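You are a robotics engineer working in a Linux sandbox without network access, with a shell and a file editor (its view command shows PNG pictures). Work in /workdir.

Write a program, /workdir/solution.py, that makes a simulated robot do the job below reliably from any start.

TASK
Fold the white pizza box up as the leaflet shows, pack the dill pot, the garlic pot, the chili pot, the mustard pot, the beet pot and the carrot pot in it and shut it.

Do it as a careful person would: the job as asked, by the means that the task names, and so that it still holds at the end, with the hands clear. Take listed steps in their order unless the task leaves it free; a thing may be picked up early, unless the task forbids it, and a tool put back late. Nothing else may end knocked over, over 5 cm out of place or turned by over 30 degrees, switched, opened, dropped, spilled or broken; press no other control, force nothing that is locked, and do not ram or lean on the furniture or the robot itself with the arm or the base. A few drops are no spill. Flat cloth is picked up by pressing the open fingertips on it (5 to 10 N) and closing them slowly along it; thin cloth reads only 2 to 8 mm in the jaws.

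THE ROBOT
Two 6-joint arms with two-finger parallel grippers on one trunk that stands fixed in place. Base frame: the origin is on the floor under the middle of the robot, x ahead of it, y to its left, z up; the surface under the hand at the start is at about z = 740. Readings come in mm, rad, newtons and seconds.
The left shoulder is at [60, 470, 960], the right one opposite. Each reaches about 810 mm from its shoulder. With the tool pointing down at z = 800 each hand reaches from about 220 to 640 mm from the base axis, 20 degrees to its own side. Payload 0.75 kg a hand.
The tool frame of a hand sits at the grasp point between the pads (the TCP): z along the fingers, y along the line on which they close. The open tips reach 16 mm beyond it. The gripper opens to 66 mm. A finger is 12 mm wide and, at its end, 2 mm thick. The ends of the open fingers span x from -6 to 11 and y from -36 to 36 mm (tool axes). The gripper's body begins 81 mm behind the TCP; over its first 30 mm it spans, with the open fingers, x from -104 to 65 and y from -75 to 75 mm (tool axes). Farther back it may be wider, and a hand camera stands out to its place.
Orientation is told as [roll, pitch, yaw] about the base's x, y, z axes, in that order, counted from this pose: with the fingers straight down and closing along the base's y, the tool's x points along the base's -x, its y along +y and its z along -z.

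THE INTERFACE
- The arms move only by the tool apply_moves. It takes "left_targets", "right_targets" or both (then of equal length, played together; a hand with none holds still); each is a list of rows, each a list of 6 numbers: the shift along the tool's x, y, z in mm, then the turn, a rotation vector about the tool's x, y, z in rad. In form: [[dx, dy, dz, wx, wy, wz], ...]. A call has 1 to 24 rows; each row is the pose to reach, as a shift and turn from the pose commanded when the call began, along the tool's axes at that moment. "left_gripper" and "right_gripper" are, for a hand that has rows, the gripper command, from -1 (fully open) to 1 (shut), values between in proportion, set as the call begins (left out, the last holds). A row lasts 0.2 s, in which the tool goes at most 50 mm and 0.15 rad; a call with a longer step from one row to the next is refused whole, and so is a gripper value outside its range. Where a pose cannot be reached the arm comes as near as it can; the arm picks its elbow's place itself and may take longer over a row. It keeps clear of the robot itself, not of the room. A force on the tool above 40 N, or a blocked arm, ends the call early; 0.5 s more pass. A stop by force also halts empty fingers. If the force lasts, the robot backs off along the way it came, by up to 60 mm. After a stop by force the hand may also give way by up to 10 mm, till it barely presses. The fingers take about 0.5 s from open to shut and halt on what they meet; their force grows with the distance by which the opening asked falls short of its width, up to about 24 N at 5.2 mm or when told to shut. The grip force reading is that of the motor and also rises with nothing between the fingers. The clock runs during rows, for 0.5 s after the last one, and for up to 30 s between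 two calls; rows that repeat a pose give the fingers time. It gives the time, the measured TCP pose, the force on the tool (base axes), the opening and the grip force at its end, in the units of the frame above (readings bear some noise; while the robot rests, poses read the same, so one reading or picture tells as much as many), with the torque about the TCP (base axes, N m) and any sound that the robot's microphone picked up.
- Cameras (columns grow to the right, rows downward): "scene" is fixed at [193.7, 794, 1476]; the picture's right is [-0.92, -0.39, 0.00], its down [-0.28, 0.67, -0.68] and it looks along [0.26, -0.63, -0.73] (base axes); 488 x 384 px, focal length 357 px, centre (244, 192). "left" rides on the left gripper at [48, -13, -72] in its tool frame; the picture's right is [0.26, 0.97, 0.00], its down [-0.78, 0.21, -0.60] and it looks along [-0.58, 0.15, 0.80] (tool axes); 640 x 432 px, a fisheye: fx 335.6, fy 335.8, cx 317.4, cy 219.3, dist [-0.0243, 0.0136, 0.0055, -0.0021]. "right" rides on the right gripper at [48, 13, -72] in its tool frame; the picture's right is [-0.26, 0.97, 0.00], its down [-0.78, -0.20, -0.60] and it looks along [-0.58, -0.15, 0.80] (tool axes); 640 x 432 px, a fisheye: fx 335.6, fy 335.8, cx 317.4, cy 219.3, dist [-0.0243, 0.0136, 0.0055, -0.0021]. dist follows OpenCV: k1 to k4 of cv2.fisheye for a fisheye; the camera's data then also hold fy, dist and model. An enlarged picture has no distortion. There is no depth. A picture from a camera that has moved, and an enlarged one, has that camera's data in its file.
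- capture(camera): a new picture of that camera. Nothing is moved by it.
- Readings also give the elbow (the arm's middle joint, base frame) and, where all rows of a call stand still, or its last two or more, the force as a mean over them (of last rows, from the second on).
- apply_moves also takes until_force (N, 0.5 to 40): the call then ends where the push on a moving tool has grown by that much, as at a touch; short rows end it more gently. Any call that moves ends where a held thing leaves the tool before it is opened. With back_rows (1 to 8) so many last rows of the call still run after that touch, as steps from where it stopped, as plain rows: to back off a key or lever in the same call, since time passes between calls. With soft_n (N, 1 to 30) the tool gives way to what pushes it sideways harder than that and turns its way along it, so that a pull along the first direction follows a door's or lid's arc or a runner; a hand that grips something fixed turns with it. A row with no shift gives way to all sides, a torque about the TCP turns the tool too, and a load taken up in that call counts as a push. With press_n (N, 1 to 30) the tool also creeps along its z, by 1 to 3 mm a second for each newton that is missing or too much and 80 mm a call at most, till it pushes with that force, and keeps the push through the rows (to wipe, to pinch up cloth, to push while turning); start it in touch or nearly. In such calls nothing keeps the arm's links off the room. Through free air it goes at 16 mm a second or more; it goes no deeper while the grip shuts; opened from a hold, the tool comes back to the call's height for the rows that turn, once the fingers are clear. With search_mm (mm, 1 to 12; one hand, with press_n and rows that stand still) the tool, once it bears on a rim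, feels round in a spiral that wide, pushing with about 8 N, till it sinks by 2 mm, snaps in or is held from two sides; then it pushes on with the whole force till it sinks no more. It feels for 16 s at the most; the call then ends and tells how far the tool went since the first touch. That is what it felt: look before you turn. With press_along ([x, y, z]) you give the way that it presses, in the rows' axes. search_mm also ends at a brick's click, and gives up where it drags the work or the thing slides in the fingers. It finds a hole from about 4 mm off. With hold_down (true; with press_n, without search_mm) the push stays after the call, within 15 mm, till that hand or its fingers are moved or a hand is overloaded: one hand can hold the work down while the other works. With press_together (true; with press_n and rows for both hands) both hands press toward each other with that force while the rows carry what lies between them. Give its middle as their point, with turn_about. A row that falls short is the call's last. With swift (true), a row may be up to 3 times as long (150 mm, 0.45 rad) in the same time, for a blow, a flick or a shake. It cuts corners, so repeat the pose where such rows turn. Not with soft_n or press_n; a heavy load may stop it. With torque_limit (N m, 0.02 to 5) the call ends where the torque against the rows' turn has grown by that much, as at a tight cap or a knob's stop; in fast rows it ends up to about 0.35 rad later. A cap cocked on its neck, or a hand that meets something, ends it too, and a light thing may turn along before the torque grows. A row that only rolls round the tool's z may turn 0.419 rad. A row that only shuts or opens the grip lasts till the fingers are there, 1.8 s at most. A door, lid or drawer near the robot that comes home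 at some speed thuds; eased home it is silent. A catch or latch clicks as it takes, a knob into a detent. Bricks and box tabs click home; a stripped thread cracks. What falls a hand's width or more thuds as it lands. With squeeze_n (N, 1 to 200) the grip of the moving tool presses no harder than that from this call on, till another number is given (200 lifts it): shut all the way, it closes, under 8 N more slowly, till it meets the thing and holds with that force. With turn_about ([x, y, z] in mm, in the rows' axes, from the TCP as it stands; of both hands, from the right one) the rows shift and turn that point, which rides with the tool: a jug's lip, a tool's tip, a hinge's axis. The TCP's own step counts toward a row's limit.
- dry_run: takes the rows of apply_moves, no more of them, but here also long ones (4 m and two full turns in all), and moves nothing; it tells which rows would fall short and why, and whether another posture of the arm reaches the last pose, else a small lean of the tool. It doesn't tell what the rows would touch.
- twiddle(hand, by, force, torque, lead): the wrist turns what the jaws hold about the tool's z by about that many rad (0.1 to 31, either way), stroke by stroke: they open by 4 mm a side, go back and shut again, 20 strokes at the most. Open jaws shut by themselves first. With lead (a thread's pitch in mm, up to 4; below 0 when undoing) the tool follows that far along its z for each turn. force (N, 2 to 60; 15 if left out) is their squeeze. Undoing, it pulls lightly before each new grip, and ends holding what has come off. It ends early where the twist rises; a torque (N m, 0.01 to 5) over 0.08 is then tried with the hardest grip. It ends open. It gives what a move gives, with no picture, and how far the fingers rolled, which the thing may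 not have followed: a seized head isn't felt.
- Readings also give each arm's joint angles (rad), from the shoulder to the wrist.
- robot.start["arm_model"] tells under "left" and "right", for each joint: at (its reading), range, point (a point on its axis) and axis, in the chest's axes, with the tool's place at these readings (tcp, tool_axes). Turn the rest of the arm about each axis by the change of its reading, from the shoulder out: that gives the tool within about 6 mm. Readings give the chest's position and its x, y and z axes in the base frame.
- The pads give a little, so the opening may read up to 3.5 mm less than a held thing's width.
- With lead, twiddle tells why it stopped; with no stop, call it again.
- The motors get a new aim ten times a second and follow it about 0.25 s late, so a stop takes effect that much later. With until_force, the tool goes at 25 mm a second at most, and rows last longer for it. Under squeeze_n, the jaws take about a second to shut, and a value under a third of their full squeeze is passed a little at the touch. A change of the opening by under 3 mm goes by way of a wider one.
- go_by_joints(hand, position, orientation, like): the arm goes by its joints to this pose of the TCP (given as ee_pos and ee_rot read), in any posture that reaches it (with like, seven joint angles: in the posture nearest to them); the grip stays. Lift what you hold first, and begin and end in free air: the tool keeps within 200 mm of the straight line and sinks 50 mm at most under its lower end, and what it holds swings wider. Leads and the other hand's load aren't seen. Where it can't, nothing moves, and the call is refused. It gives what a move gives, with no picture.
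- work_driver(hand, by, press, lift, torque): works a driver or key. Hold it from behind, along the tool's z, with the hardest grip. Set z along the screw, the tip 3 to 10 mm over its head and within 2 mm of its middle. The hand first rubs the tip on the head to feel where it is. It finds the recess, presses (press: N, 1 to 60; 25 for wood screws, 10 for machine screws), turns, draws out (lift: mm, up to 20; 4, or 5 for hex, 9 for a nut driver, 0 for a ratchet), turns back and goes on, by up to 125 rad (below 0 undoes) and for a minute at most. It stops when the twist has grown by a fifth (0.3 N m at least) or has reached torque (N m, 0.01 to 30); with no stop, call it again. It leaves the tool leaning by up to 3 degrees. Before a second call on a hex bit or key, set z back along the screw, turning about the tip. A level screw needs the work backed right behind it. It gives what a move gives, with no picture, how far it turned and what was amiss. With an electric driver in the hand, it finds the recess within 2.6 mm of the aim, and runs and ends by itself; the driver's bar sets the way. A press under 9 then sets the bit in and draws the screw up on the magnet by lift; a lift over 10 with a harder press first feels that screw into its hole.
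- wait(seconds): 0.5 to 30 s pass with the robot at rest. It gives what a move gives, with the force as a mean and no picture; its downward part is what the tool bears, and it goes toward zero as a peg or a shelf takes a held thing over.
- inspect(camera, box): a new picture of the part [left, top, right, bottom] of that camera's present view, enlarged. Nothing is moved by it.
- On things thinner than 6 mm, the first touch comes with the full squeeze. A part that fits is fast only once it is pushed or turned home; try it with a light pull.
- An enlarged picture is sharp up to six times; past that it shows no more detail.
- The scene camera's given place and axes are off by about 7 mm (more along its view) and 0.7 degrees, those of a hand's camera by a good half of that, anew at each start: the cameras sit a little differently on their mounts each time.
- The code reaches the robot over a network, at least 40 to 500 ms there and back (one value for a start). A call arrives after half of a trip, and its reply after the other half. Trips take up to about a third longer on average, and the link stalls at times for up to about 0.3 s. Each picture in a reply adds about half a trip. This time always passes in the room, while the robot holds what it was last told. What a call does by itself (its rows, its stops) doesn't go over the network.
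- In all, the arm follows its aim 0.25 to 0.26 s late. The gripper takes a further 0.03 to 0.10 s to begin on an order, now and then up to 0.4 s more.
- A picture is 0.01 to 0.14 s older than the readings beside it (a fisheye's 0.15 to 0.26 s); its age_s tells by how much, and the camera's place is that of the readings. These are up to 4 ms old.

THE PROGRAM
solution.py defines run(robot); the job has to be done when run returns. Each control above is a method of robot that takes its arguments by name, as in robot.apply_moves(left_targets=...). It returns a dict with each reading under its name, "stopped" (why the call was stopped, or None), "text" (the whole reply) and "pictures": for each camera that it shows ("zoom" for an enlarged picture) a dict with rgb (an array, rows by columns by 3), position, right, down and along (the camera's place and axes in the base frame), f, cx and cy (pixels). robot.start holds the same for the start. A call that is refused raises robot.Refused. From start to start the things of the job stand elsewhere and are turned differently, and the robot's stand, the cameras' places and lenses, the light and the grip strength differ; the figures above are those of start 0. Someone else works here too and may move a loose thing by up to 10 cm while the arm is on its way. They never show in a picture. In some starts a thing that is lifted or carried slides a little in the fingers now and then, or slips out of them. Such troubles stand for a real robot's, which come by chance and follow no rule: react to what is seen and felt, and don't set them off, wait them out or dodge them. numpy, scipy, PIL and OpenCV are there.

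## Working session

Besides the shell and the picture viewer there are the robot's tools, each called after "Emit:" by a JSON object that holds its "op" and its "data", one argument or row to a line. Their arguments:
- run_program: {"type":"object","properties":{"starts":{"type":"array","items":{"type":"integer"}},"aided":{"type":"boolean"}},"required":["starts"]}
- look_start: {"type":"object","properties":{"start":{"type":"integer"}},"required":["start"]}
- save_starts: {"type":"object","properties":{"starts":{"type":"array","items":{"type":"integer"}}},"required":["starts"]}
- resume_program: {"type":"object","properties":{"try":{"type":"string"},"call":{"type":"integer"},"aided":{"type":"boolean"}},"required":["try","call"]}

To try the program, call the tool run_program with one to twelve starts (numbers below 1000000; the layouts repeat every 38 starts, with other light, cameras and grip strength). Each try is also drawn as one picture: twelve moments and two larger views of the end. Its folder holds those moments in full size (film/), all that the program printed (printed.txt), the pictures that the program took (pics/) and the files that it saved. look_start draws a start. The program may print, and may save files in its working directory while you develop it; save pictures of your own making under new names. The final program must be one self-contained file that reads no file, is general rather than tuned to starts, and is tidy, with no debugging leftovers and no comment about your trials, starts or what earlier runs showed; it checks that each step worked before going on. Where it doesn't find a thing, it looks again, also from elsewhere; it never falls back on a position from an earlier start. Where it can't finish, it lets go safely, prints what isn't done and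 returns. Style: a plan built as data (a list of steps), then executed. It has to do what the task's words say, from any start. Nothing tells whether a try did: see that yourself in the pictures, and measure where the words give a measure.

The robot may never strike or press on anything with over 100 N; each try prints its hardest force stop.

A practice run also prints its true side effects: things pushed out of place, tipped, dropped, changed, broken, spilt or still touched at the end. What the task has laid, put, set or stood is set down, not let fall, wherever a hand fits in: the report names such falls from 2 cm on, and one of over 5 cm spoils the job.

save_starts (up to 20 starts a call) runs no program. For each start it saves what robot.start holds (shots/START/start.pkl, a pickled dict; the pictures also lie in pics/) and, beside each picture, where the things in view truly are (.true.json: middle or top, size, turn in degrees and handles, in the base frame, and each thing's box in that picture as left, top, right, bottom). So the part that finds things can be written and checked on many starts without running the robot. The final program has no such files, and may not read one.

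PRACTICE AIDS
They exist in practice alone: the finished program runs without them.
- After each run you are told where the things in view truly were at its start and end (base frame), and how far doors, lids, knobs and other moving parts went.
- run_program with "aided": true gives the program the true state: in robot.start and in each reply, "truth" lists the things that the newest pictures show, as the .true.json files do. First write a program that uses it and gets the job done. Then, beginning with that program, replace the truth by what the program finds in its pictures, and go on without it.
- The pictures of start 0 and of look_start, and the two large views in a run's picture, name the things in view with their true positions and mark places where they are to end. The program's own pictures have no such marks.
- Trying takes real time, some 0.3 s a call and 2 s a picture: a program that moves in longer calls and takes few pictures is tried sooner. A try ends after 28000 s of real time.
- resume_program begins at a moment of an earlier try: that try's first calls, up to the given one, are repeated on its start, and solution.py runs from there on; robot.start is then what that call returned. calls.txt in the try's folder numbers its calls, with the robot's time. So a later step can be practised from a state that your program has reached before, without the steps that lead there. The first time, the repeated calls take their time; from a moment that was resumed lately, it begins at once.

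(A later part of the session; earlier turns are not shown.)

```bash
cd /workdir && wc -l core.py ops.py solution.py && cat core.py
```

```text
  279 core.py
  315 ops.py
   25 solution.py
  619 total
import numpy as np, cv2, pickle
from scipy import ndimage as ndi
from scipy.optimize import least_squares
from scipy.spatial.transform import Rotation as Rot
np.set_printoptions(precision=1,suppress=True,linewidth=200)
A=lambda *v:np.array(v,float)
R0=np.diag([-1.,1,-1])
def rv(v): return cv2.Rodrigues(np.asarray(v,float))[0]
def lv(R): return Rot.from_matrix(R).as_rotvec()
def Rz(d): return rv([0,0,np.radians(d)])
def Ry(d): return rv([0,np.radians(d),0])
def Rx(d): return rv([np.radians(d),0,0])
def rpy2R(r): return Rot.from_euler('xyz',r).as_matrix()@R0
def R2rpy(R): return Rot.from_matrix(R@R0).as_euler('xyz')
def tool(az,tilt,spin=0): return Rz(az)@Ry(-tilt)@R0@Rz(spin)
L1,L2,L3,OFF=305.94,300.0,199.7,0.1974
SH={'left':np.array([60.,470,960]),'right':np.array([60.,-470,960])}
QLO=np.array([-3.05,-1.815,0.035,-3.05,-1.83,-3.05]); QHI=np.array([3.05,1.2217,3.106,3.05,2.199,3.05])
def fk(h,q,links=False):
    s=-1 if h=='left' else 1
    A=rv([0,0,s*q[0]]); B=A@rv([0,q[1],0]); e=SH[h]+B@[L1*np.sin(OFF),0,L1*np.cos(OFF)]
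    C=B@rv([0,q[2],0]); w=e+C[:,2]*L2
    D=C@rv([0,0,s*q[3]]); E=D@rv([0,q[4],0]); F=E@rv([0,0,s*q[5]])
    p=w+F[:,2]*L3
    if links: return p,F,[SH[h],SH[h],e,w,w,w],[s*A[:,2],A[:,1],B[:,1],s*C[:,2],D[:,1],s*E[:,2]]
    return p,F
def ik(h,p,R):
    """joint angles and the least margin (rad) to a limit; margin<0 if out of reach"""
    s=-1 if h=='left' else 1
    w=p-R[:,2]*L3-SH[h]; az=np.arctan2(w[1],w[0]); r=np.hypot(w[0],w[1]); d=np.hypot(r,w[2])
    if d>L1+L2-1: return None,-(d-L1-L2+1)/100-.01
    up=np.arctan2(r,w[2]); a=np.arccos((L1*L1+d*d-L2*L2)/(2*L1*d)); b=np.arccos((L2*L2+d*d-L1*L1)/(2*L2*d))
    q1=up-a-OFF; q2=up+b-q1
    M=(rv([0,0,az])@rv([0,q1+q2,0])).T@R
    q4=np.arccos(np.clip(M[2,2],-1,1)); q3=np.arctan2(M[1,2],M[0,2]); q5=np.arctan2(M[2,1],-M[2,0])
    q=np.array([s*az,q1,q2,s*q3,q4,s*q5])
    return q,min(np.min(q-QLO),np.min(QHI-q),q4-.15)
KQ=A(65,250,200,90,120,10)
def give(h,q,F,at):
    p,R,P,Ax=fk(h,q,True); p=p+R@at
    return np.array([ax@np.cross((p-pp)/1000,F) for pp,ax in zip(P,Ax)])/KQ
def joints(r,h): return np.delete(np.array(r[h+'_joint angles']),2)
EDGES=[((0,-191.55),(30,-191.55)),((34,-194.5),(61.5,-194.5)),((65.5,-191.5),(80.7,-191.5)),((80.7,-191.5),(83.6,-147)),((89,-147.3),(122.5,-147.3)),((122.5,-147),(132.5,-127)),((132.45,-127),(132.45,-88.2)),((134.35,-88.2),(134.35,88.2)),((132.45,88.2),(132.45,122)),((133.45,122.5),(123.2,142.8)),((122.5,144.4),(92,144.45)),((121.8,188),(121.8,290)),((122.3,291.1),(83.8,306.2)),((78.2,310.4),(66.6,349.3)),((65.5,353.3),(0,353.3))]
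class Pic:
    def __init__(s,d):
        s.rgb=d['rgb']; s.d=d; s.p=np.array(d['position'],float)
        U,_,V=np.linalg.svd(np.c_[d['right'],d['down'],d['along']]); s.R=U@V
        s.f=np.array([d['f'],d.get('fy',d['f'])]); s.c=np.array([d['cx'],d['cy']])-.5
        s.k=d['dist'] if d.get('model')=='fisheye' else None
        im=s.rgb.astype('f4'); s.blue=cv2.GaussianBlur(im[...,2],(0,0),.7)
        g=cv2.GaussianBlur(im,(0,0),1); mx=g.max(2); ratio=g[...,2]/(g[...,0]+1)
        s.white=np.percentile(g[...,2][(ratio>.6)&(mx>90)],80) if ((ratio>.6)&(mx>90)).sum()>200 else 180.
        s.card=(ratio>.62)&(g[...,2]>.5*s.white)
        dark=cv2.morphologyEx((mx<.42*s.white).astype('u1'),cv2.MORPH_OPEN,np.ones((7,7)))
        s.dark=cv2.dilate(dark,np.ones((7,7)))>0
    def uv(s,X):
        if s.k is None: return s.c+s.f*X[...,:2]/np.maximum(X[...,2:],1)
        r=np.hypot(X[...,0],X[...,1])+1e-9; t=np.arctan2(r,X[...,2]); t2=t*t; k=s.k
        return s.c+s.f*X[...,:2]*(t*(1+t2*(k[0]+t2*(k[1]+t2*(k[2]+t2*k[3]))))/r)[...,None]
    def proj(s,P,p=None,R=None): return s.uv((np.asarray(P,float)-(s.p if p is None else p))@(s.R if R is None else R))
    def ray(s,uv):
        m=(np.asarray(uv,float)-s.c)/s.f
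        if s.k is None: X=np.concatenate([m,np.ones(m.shape[:-1]+(1,))],-1); return X/np.linalg.norm(X,axis=-1,keepdims=True)
        td=np.linalg.norm(m,axis=-1)+1e-9; t=td.copy(); k=s.k
        for _ in range(8): t2=t*t; t=td/(1+t2*(k[0]+t2*(k[1]+t2*(k[2]+t2*k[3]))))
        return np.concatenate([m*(np.sin(t)/td)[...,None],np.cos(t)[...,None]],-1)
def samp(img,uv,fill=0):
    uv=np.asarray(uv,'f4'); sh=uv.shape[:-1]; uv=uv.reshape(sh[0],-1,2)
    return cv2.remap(img.astype('f4'),uv[...,0],uv[...,1],cv2.INTER_LINEAR,borderValue=fill).reshape(sh+img.shape[2:])
def model_pts(edges=EDGES,step=4,z=3):
    P=[];N=[];I=[]
    for i,(a,b) in enumerate(edges):
        a=np.array(a,float);b=np.array(b,float);L=np.linalg.norm(b-a);t=(b-a)/L;n=np.array([t[1],-t[0]])
        for u in np.linspace(2.5,L-2.5,max(2,int(L/step))):
            for m in(1,-1):
                q=a+t*u;P.append([m*q[0],q[1],z]);N.append([m*n[0],n[1],0]);I.append(i)
    return np.array(P),np.array(N),np.array(I)
def find_edges(pic,uv,nv,rad):
    o=np.arange(-rad-2,rad+2.1,.5); S=uv[:,None]+nv[:,None]*o[:,None]
    b=samp(pic.blue,S); bad=samp(pic.dark,S,1)>.3
    g=(b[:,:-4]-b[:,4:])/pic.white; oo=o[2:-2]; g[bad[:,2:-2]|bad[:,:-4]|bad[:,4:]]=0
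    pk=(g[:,1:-1]>=g[:,:-2])&(g[:,1:-1]>g[:,2:])&(g[:,1:-1]>.13)&(g[:,:-2]>0)&(g[:,2:]>0)
    sc=np.where(pk,np.minimum(g[:,1:-1],.3)/(1+(oo[1:-1]/rad)**2),0); j=sc.argmax(1)+1; i=np.arange(len(uv))
    a,c,d=g[i,j-1],g[i,j],g[i,j+1]
    off=oo[j]+.25*(a-d)/np.minimum(a-2*c+d,-1e-6)
    return off,sc.max(1)>0,~bad[:,len(o)//2]
def fit_cam(pic,p,R,P,N,rads=(30,20,12,6,3,3),sp=12,sr=.1):
    """camera pose (p,R) in the frame of the model points"""
    p0,Ra=p.copy(),R.copy(); piv=R[:,2]*90
    for rad in rads:
        uv=pic.proj(P,p,R); T=np.cross(N,[0,0,1.]); tv=pic.proj(P+T,p,R)-uv; nv=np.c_[tv[:,1],-tv[:,0]]; nv/=np.linalg.norm(nv,axis=1)[:,None]+1e-9
        nv*=np.sign(((pic.proj(P+N,p,R)-uv)*nv).sum(1))[:,None]
        off,ok,vis=find_edges(pic,uv,nv,rad)
        tgt=uv[ok]+nv[ok]*off[ok,None]
        for it in range(4):
            def res(x): return ((pic.proj(P[ok],p+x[:3],rv(x[3:])@R)-tgt)*nv[ok]).sum(1)
            r=res(np.zeros(6)); E=np.diag([.1]*3+[.001]*3); J=np.array([(res(e)-r)/e.max() for e in E]).T
            sg=max(.5,rad/6); w=1/(1+(r/sg)**2)/sg**2/4
            W=np.diag([1/sp**2]*3+[1/sr**2]*3); d=np.r_[p-p0,lv(R@Ra.T)]
            H=J.T@(J*w[:,None])+W
            x=-np.linalg.solve(H,J.T@(w*r)+W@d); p=p+x[:3]; R=rv(x[3:])@R
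    return p,R,dict(r=r,ok=ok,vis=vis,tgt=tgt,good=(abs(r)<1).sum(),nvis=vis.sum(),H=H,nv=nv)
MOUNT={'left':(np.array([48.4,-12.9,-72.2]),np.array([[.2565,.9665,0],[-.7758,.2059,-.5965],[-.5765,.153,.8026]]).T)}
MOUNT['right']=(MOUNT['left'][0]*[1,-1,1],np.diag([1,-1,1.])@MOUNT['left'][1]@np.diag([-1,1,1.]))
TIPS=[np.array([[-48.1,-7.1],[1.7,-15.6],[-1.7,15.6],[-20.7,52.9]]),np.array([[44.7,11.1],[6.3,-13.0],[-6.3,13.0],[1.0,52.4]])]
TIP0=[np.array([213.,141]),np.array([419.5,191])]
def find_tips(pic,hand,shape=TIPS,at=TIP0,full=False):
    g=np.log(cv2.GaussianBlur(pic.rgb.astype('f4').max(2),(0,0),.7)+20); out=[]; R=[]
    lin=cv2.GaussianBlur(pic.rgb.astype('f4').max(2),(0,0),.7)
    mir=lambda u:u if hand=='left' else np.stack([2*pic.c[0]-u[...,0],u[...,1]],-1)
    for poly,c,sg in zip(shape,at,(1,-1)):
        P=[];N=[]
        for a,b in zip(poly,poly[1:]):
            t=(b-a)/np.linalg.norm(b-a)
            for u in np.linspace(.12,.88,12): P.append(a+(b-a)*u); N.append(sg*np.array([t[1],-t[0]]))
        P=np.array(P);N=np.array(N)
        G=np.stack(np.meshgrid(np.arange(-28,29.),np.arange(-28,29.)),-1).reshape(-1,1,2)+c
        sc=np.minimum(samp(g,mir(G+P+2*N))-samp(g,mir(G+P-2*N)),.7).mean(1); c=G[sc.argmax(),0]
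        for it in range(3):
            o=np.arange(-5,5.1,.5); b=samp(lin,mir((c+P)[:,None]+N[:,None]*o[:,None])); d=np.maximum(b[:,2:]-b[:,:-2],0)**2
            off=(d*o[1:-1]).sum(1)/(d.sum(1)+1e-6); w=np.minimum(d.max(1)/300,1)/(1+(off/(2 if it==0 else .8))**2)
            x=np.linalg.solve(N.T@(N*w[:,None])+1e-3*np.eye(2),N.T@(w*off)); c=c+x
        out.append(mir(c)); R.append((off-N@x,sc.max()))
    return (np.array(out),R) if full else np.array(out)
TIP=A(4.3,0,16.3)
MP,MN,MI=model_pts()
class Arm:
    def __init__(s,bot,h):
        s.b=bot; s.h=h; s.dq=np.zeros(6); s.mount=MOUNT[h]; s.cmd=s.read()
        s.up=np.radians([.12,.6,.55,.1,.35,.15]); s.dn=np.radians([.12,1.15,.5,.25,.45,.15]); s.dir=np.zeros(6); s.dz=0
    def read(s): return np.array(s.b.last[s.h+'_ee_pos']),rpy2R(s.b.last[s.h+'_ee_rot'])
    def q(s):
        j=joints(s.b.last,s.h); q,_=ik(s.h,*s.read())
        return j if q is None or abs(q-j).max()>.02 else (q+j)/2
    def pose(s): return fk(s.h,s.q()+s.dq)
    def opening(s): return s.b.last[s.h+'_opening']
    def force(s): return np.array(s.b.last[s.h+'_contact_force'])
    def solve(s,p,R):
        q,m=ik(s.h,p,R)
        if q is None: raise RuntimeError(f'{s.h} unreachable {p} {m}')
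        q=q-s.dq
        if (q>QHI-.005).any() or (q<QLO).any(): raise RuntimeError(f'{s.h} limit {p} {np.degrees(q)}')
        return q
    def rows(s,way,step,ang,push=None,joint=False,stiff=False,load=None):
        p,R=s.aim if stiff else s.pose(); q=s.solve(p,R) if stiff else s.q(); qs=[]; s.aim=way[-1]
        for pp,RR in way:
            pp=np.array(pp,float); w=lv(R.T@RR)
            if joint:
                q0=s.solve(p,R); q1=s.solve(pp,RR); k=max(1,int(np.ceil(abs(q1-q0)@[600,600,450,0,200,0]/step)),int(np.ceil(abs(q1-q0).max()/ang)))
                qs+=[q0+(q1-q0)*i/k for i in range(1,k+1)]
            else:
                k=max(1,int(np.ceil(max(np.linalg.norm(pp-p)/step,np.linalg.norm(w)/ang))))
                qs+=[s.solve(p+(pp-p)*i/k,R@rv(w*i/k)) for i in range(1,k+1)]
            p,R=pp,RR
        out=[]
        for g in qs:
            d=g-q; mv=(abs(d)>(.002 if stiff else .0007))&(stiff is not True); s.dir=np.where(mv,np.sign(d),s.dir); q=np.where(mv,g,q)
            c=g+np.where(s.dir>0,s.up,np.where(s.dir<0,-s.dn,0))
            if load is not None: c=c+give(s.h,g,*load)
            c=np.clip(c,QLO+.002,QHI-.002); c[2]=max(c[2],.21)
            P,Q=fk(s.h,c); out.append((P if push is None else P+push,Q))
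        s.goal=qs[-1]; s.moved=qs[-1]-(qs[-3] if len(qs)>2 else s.q())
        fine=[]; p,R=s.cmd
        for P,Q in out:
            w=lv(R.T@Q); k=int(np.ceil(max(np.linalg.norm(P-p)/48,np.linalg.norm(w)/.145,1e-6)))
            fine+=[(p+(P-p)*i/k,R@rv(w*i/k)) for i in range(1,k+1)]; p,R=P,Q
        return fine
    def learn(s):
        qc,_=ik(s.h,*s.cmd)
        if qc is None: return
        e=qc-s.q(); ok=abs(s.moved)>.01
        s.up=np.where(ok&(s.moved>0),s.up+.4*(np.clip(e,-.01,.035)-s.up),s.up); s.dn=np.where(ok&(s.moved<0),s.dn+.4*(np.clip(-e,-.01,.035)-s.dn),s.dn)
    def go(s,way,grip=None,step=35,ang=.13,push=None,joint=False,free=False,stiff=False,load=None,**kw):
        r=s.b.send({s.h:s.rows(way,step,ang,push,joint,stiff,load)},{s.h:grip},**kw)
        if free and not r['stopped']: s.learn()
        return r
    def to(s,p,R,tol=.7,n=4,via=[],**kw):
        s.go(list(via)+[(p,R)],free=True,**kw); return s.settle(p,R,tol,n)
    def settle(s,p,R,tol=.7,n=4):
        g=s.solve(p,R)
        for i in range(n):
            P,Q=s.pose()
            if np.linalg.norm(P-p)<tol and np.linalg.norm(lv(Q@R.T))<.008: return True
            e=g-s.q(); qc,_=ik(s.h,*s.cmd); big=abs(e)>A(.0008,.0008,.001,.003,.002,.004)
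            rev=big&(np.sign(e)!=s.dir)
            c=np.where(rev,g+np.where(e>0,s.up,-s.dn)*.85,np.where(big,qc+e,qc)); s.dir=np.where(big,np.sign(e),s.dir)
            P,Q=fk(s.h,np.clip(c,QLO,QHI))
            if np.linalg.norm(P-s.cmd[0])>45 or np.linalg.norm(lv(Q@s.cmd[1].T))>.14: return False
            s.b.send({s.h:[(P,Q)]},{})
        return False
    def grip(s,g,n=3,**kw): return s.b.send({s.h:[s.cmd]*n},{s.h:g},**kw)
    def tip(s,side=0):
        p,R=s.pose(); return p+R@(TIP+[0,side*s.opening()/2,0])
    def look(s):
        pic=Pic(s.b.cap(s.h)); pic.q=s.camq(pic); pic.p,pic.R=s.cam(pic.q); return pic
    def camq(s,pic):
        mp,mR=MOUNT[s.h]; R=pic.R@mR.T; return ik(s.h,pic.p-R@mp,R)[0]
    def cam(s,q,dq=None,mount=None):
        p,R=fk(s.h,q+(s.dq if dq is None else dq)); mp,mR=mount or s.mount; return p+R@mp,R@mR
    def calibrate(s,views,c,yaw,fixed=False):
        tips=np.median([find_tips(v[0],s.h) for v in views],0); mp,mR=MOUNT[s.h]; pic0=views[0][0]
        sg=1 if s.h=='left' else -1; T=np.array([TIP+[0,-sg*32.9,0],TIP+[0,sg*32.9,0]])
        def parts(x): return np.radians(x[:6]),(mp+x[6:9],rv(np.radians(x[9:12]))@mR),c+x[12:15],yaw+x[15]
        sig=A(1.5,1,1,1.5,2,3,3,3,3,.4,.4,.4,*([.3,.3,.3,.1] if fixed else [20,20,1.5,3]))
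        def f(x):
            dq,m,cc,y=parts(x); Q=Rz(y); out=[x/sig,(pic0.proj(T,*m)-tips).ravel()/.7]
            for pic,P,tgt,nv in views:
                p,R=s.cam(pic.q,dq,m); r=((pic.proj(P,Q.T@(p-cc),Q.T@R)-tgt)*nv).sum(1)
                out.append(r/np.sqrt(np.sqrt(1+(r/.7)**2))/1.2)
            return np.concatenate(out)
        o=least_squares(f,np.zeros(16)); s.dq,s.mount,c,yaw=parts(o.x)
        print('cal',s.h,np.round(o.x,2).tolist(),'tips',o.fun[16:20]*.7,'px %.2f'%(np.median(abs(o.fun[20:]))*1.2))
        return c,yaw
class Bot:
    def __init__(s,robot):
        s.r=robot; s.last=robot.start; s.n=0; s.T={}; s.x={}; s.c=s.yaw=s.sc=None; s.upd(robot.start)
        s.L=Arm(s,'left'); s.R=Arm(s,'right'); s.arm={'left':s.L,'right':s.R}
    def upd(s,r):
        for t in r.get('truth') or []: s.T[t['name'].replace('white pizza box','').strip() or 'box']=t
    def send(s,P,G,**kw):
        n=max(len(v) for v in P.values())
        for a in range(0,n,24):
            k=dict(kw); part={h:[v[min(i,len(v)-1)] for i in range(a,min(n,a+24))] for h,v in P.items()}
            for h,v in part.items():
                p0,Ra=s.arm[h].cmd
                k[h+'_targets']=[np.r_[Ra.T@(p-p0),lv(Ra.T@R)].tolist() for p,R in v]
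                if G.get(h) is not None: k[h+'_gripper']=float(G[h])
            s.last=r=s.r.apply_moves(**k); s.n+=1; s.upd(r)
            for h in P: s.arm[h].cmd=part[h][-1]
            L=[l for l in r['text'].split('\n') if not l.startswith(('left_','right_','chest','clock','left joints','right joints','stops so'))]
            if L: print('   TXT',s.n,' | '.join(L).replace('the commanded pose is now the measured one','').replace('(the readings are from after the stop)','').replace('approached as far as the arm can','')[:110])
            if r['stopped'] or 'out of reach' in r['text']:
                for h in P: s.arm[h].cmd=s.arm[h].read(); s.arm[h].dir=np.zeros(6)
                break
        s.keep()
        return s.last
    def keep(s):
        with open('st.pkl','ab') as f: pickle.dump((s.n,s.state()),f)
    def resume(s,run,n):
        with open(f'/workdir/runs/{run}/st.pkl','rb') as f:
            while True:
                try: k,d=pickle.load(f)
                except EOFError: break
                if k<=n: best=d
        s.n=n; s.c,s.yaw,s.sc=best['c'],best['yaw'],best['sc']; s.x=best.get('x',{})
        for h in best['arms']: s.arm[h].__dict__.update(best['arms'][h])
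    def mark(s,t): s.keep(); print('== MARK',t,s.n)
    def wait(s,t): s.last=s.r.wait(seconds=t); s.n+=1; s.upd(s.last)
    def cap(s,c):
        r=s.r.capture(camera=c); s.n+=1; s.upd(r); return r['pictures'][c]
    def zoom(s,c,box):
        r=s.r.inspect(camera=c,box=[int(b) for b in box]); s.n+=1; s.upd(r); return r['pictures']['zoom']
    def zoom_at(s,p,half):
        c=s.sc; d=np.array(p)-c['position']; z=d@c['along']
        u=c['cx']+c['f']*(d@c['right'])/z; v=c['cy']+c['f']*(d@c['down'])/z; k=half*c['f']/z
        return s.zoom('scene',[max(0,u-k*1.27),max(0,v-k),min(488,u+k*1.27),min(384,v+k)])
    def ang(s):
        b=s.T['box']; ab=lambda k:''.join(w[0] for w in k.split())
        return f"box {b['centre']} {b['yaw']} {b['tilt']} "+' '.join(f"{ab(k)}={t['now']:.0f}" for k,t in s.T.items() if 'now' in t and abs(t['now'])>0.9)
    def W(s,*v): return s.c+Rz(s.yaw)@A(*v)
    def inv(s,p): return Rz(-s.yaw)@(p-s.c)
    def survey(s):
        a=s.L; views=[]; sh=SH['left']
        for tgt,spin,tilt,hgt in (((0,40),0,15,230),((0,150),80,20,170),((0,-30),150,10,150),((0,60),-70,25,150),((0,-20),-140,5,190)):
            t=s.W(*tgt,0); az=np.degrees(np.arctan2(*(t-sh)[1::-1]))
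            R=Rz(az+spin)@Ry(tilt)@R0; look=R@MOUNT['left'][1][:,2]
            for shift in range(0,200,20):
                p=t-look*hgt/-look[2]-R@MOUNT['left'][0]+(sh-t)*[1,1,0]/np.linalg.norm((sh-t)[:2])*shift
                p[0]=np.clip(p[0],260,s.c[0]+40)
                if ik('left',p,R)[1]>.1: break
            a.go([(p,R)],joint=True,free=True); a.grip(-1,2); pic=a.look(); Q=Rz(s.yaw)
            pp,RR,i=fit_cam(pic,Q.T@(pic.p-s.c),Q.T@pic.R,MP,MN)
            if i['good']>.7*i['nvis']: views.append((pic,MP[i['ok']],i['tgt'],i['nv'][i['ok']]))
        s.c,s.yaw=a.calibrate(views,s.c,s.yaw); print('box',s.c,s.yaw,len(views))
    def state(s): return dict(c=s.c,yaw=s.yaw,sc=s.sc,x=s.x,arms={h:{k:v for k,v in a.__dict__.items() if k!='b'} for h,a in s.arm.items()})
    def save(s,name): pickle.dump((s.n,s.state()),open(name+'.pkl','wb')); print('saved',name,'at call',s.n)
    def load(s,path):
        s.n,d=pickle.load(open(path,'rb')); s.c,s.yaw,s.sc=d['c'],d['yaw'],d['sc']
        for h in d['arms']: s.arm[h].__dict__.update(d['arms'][h])
```

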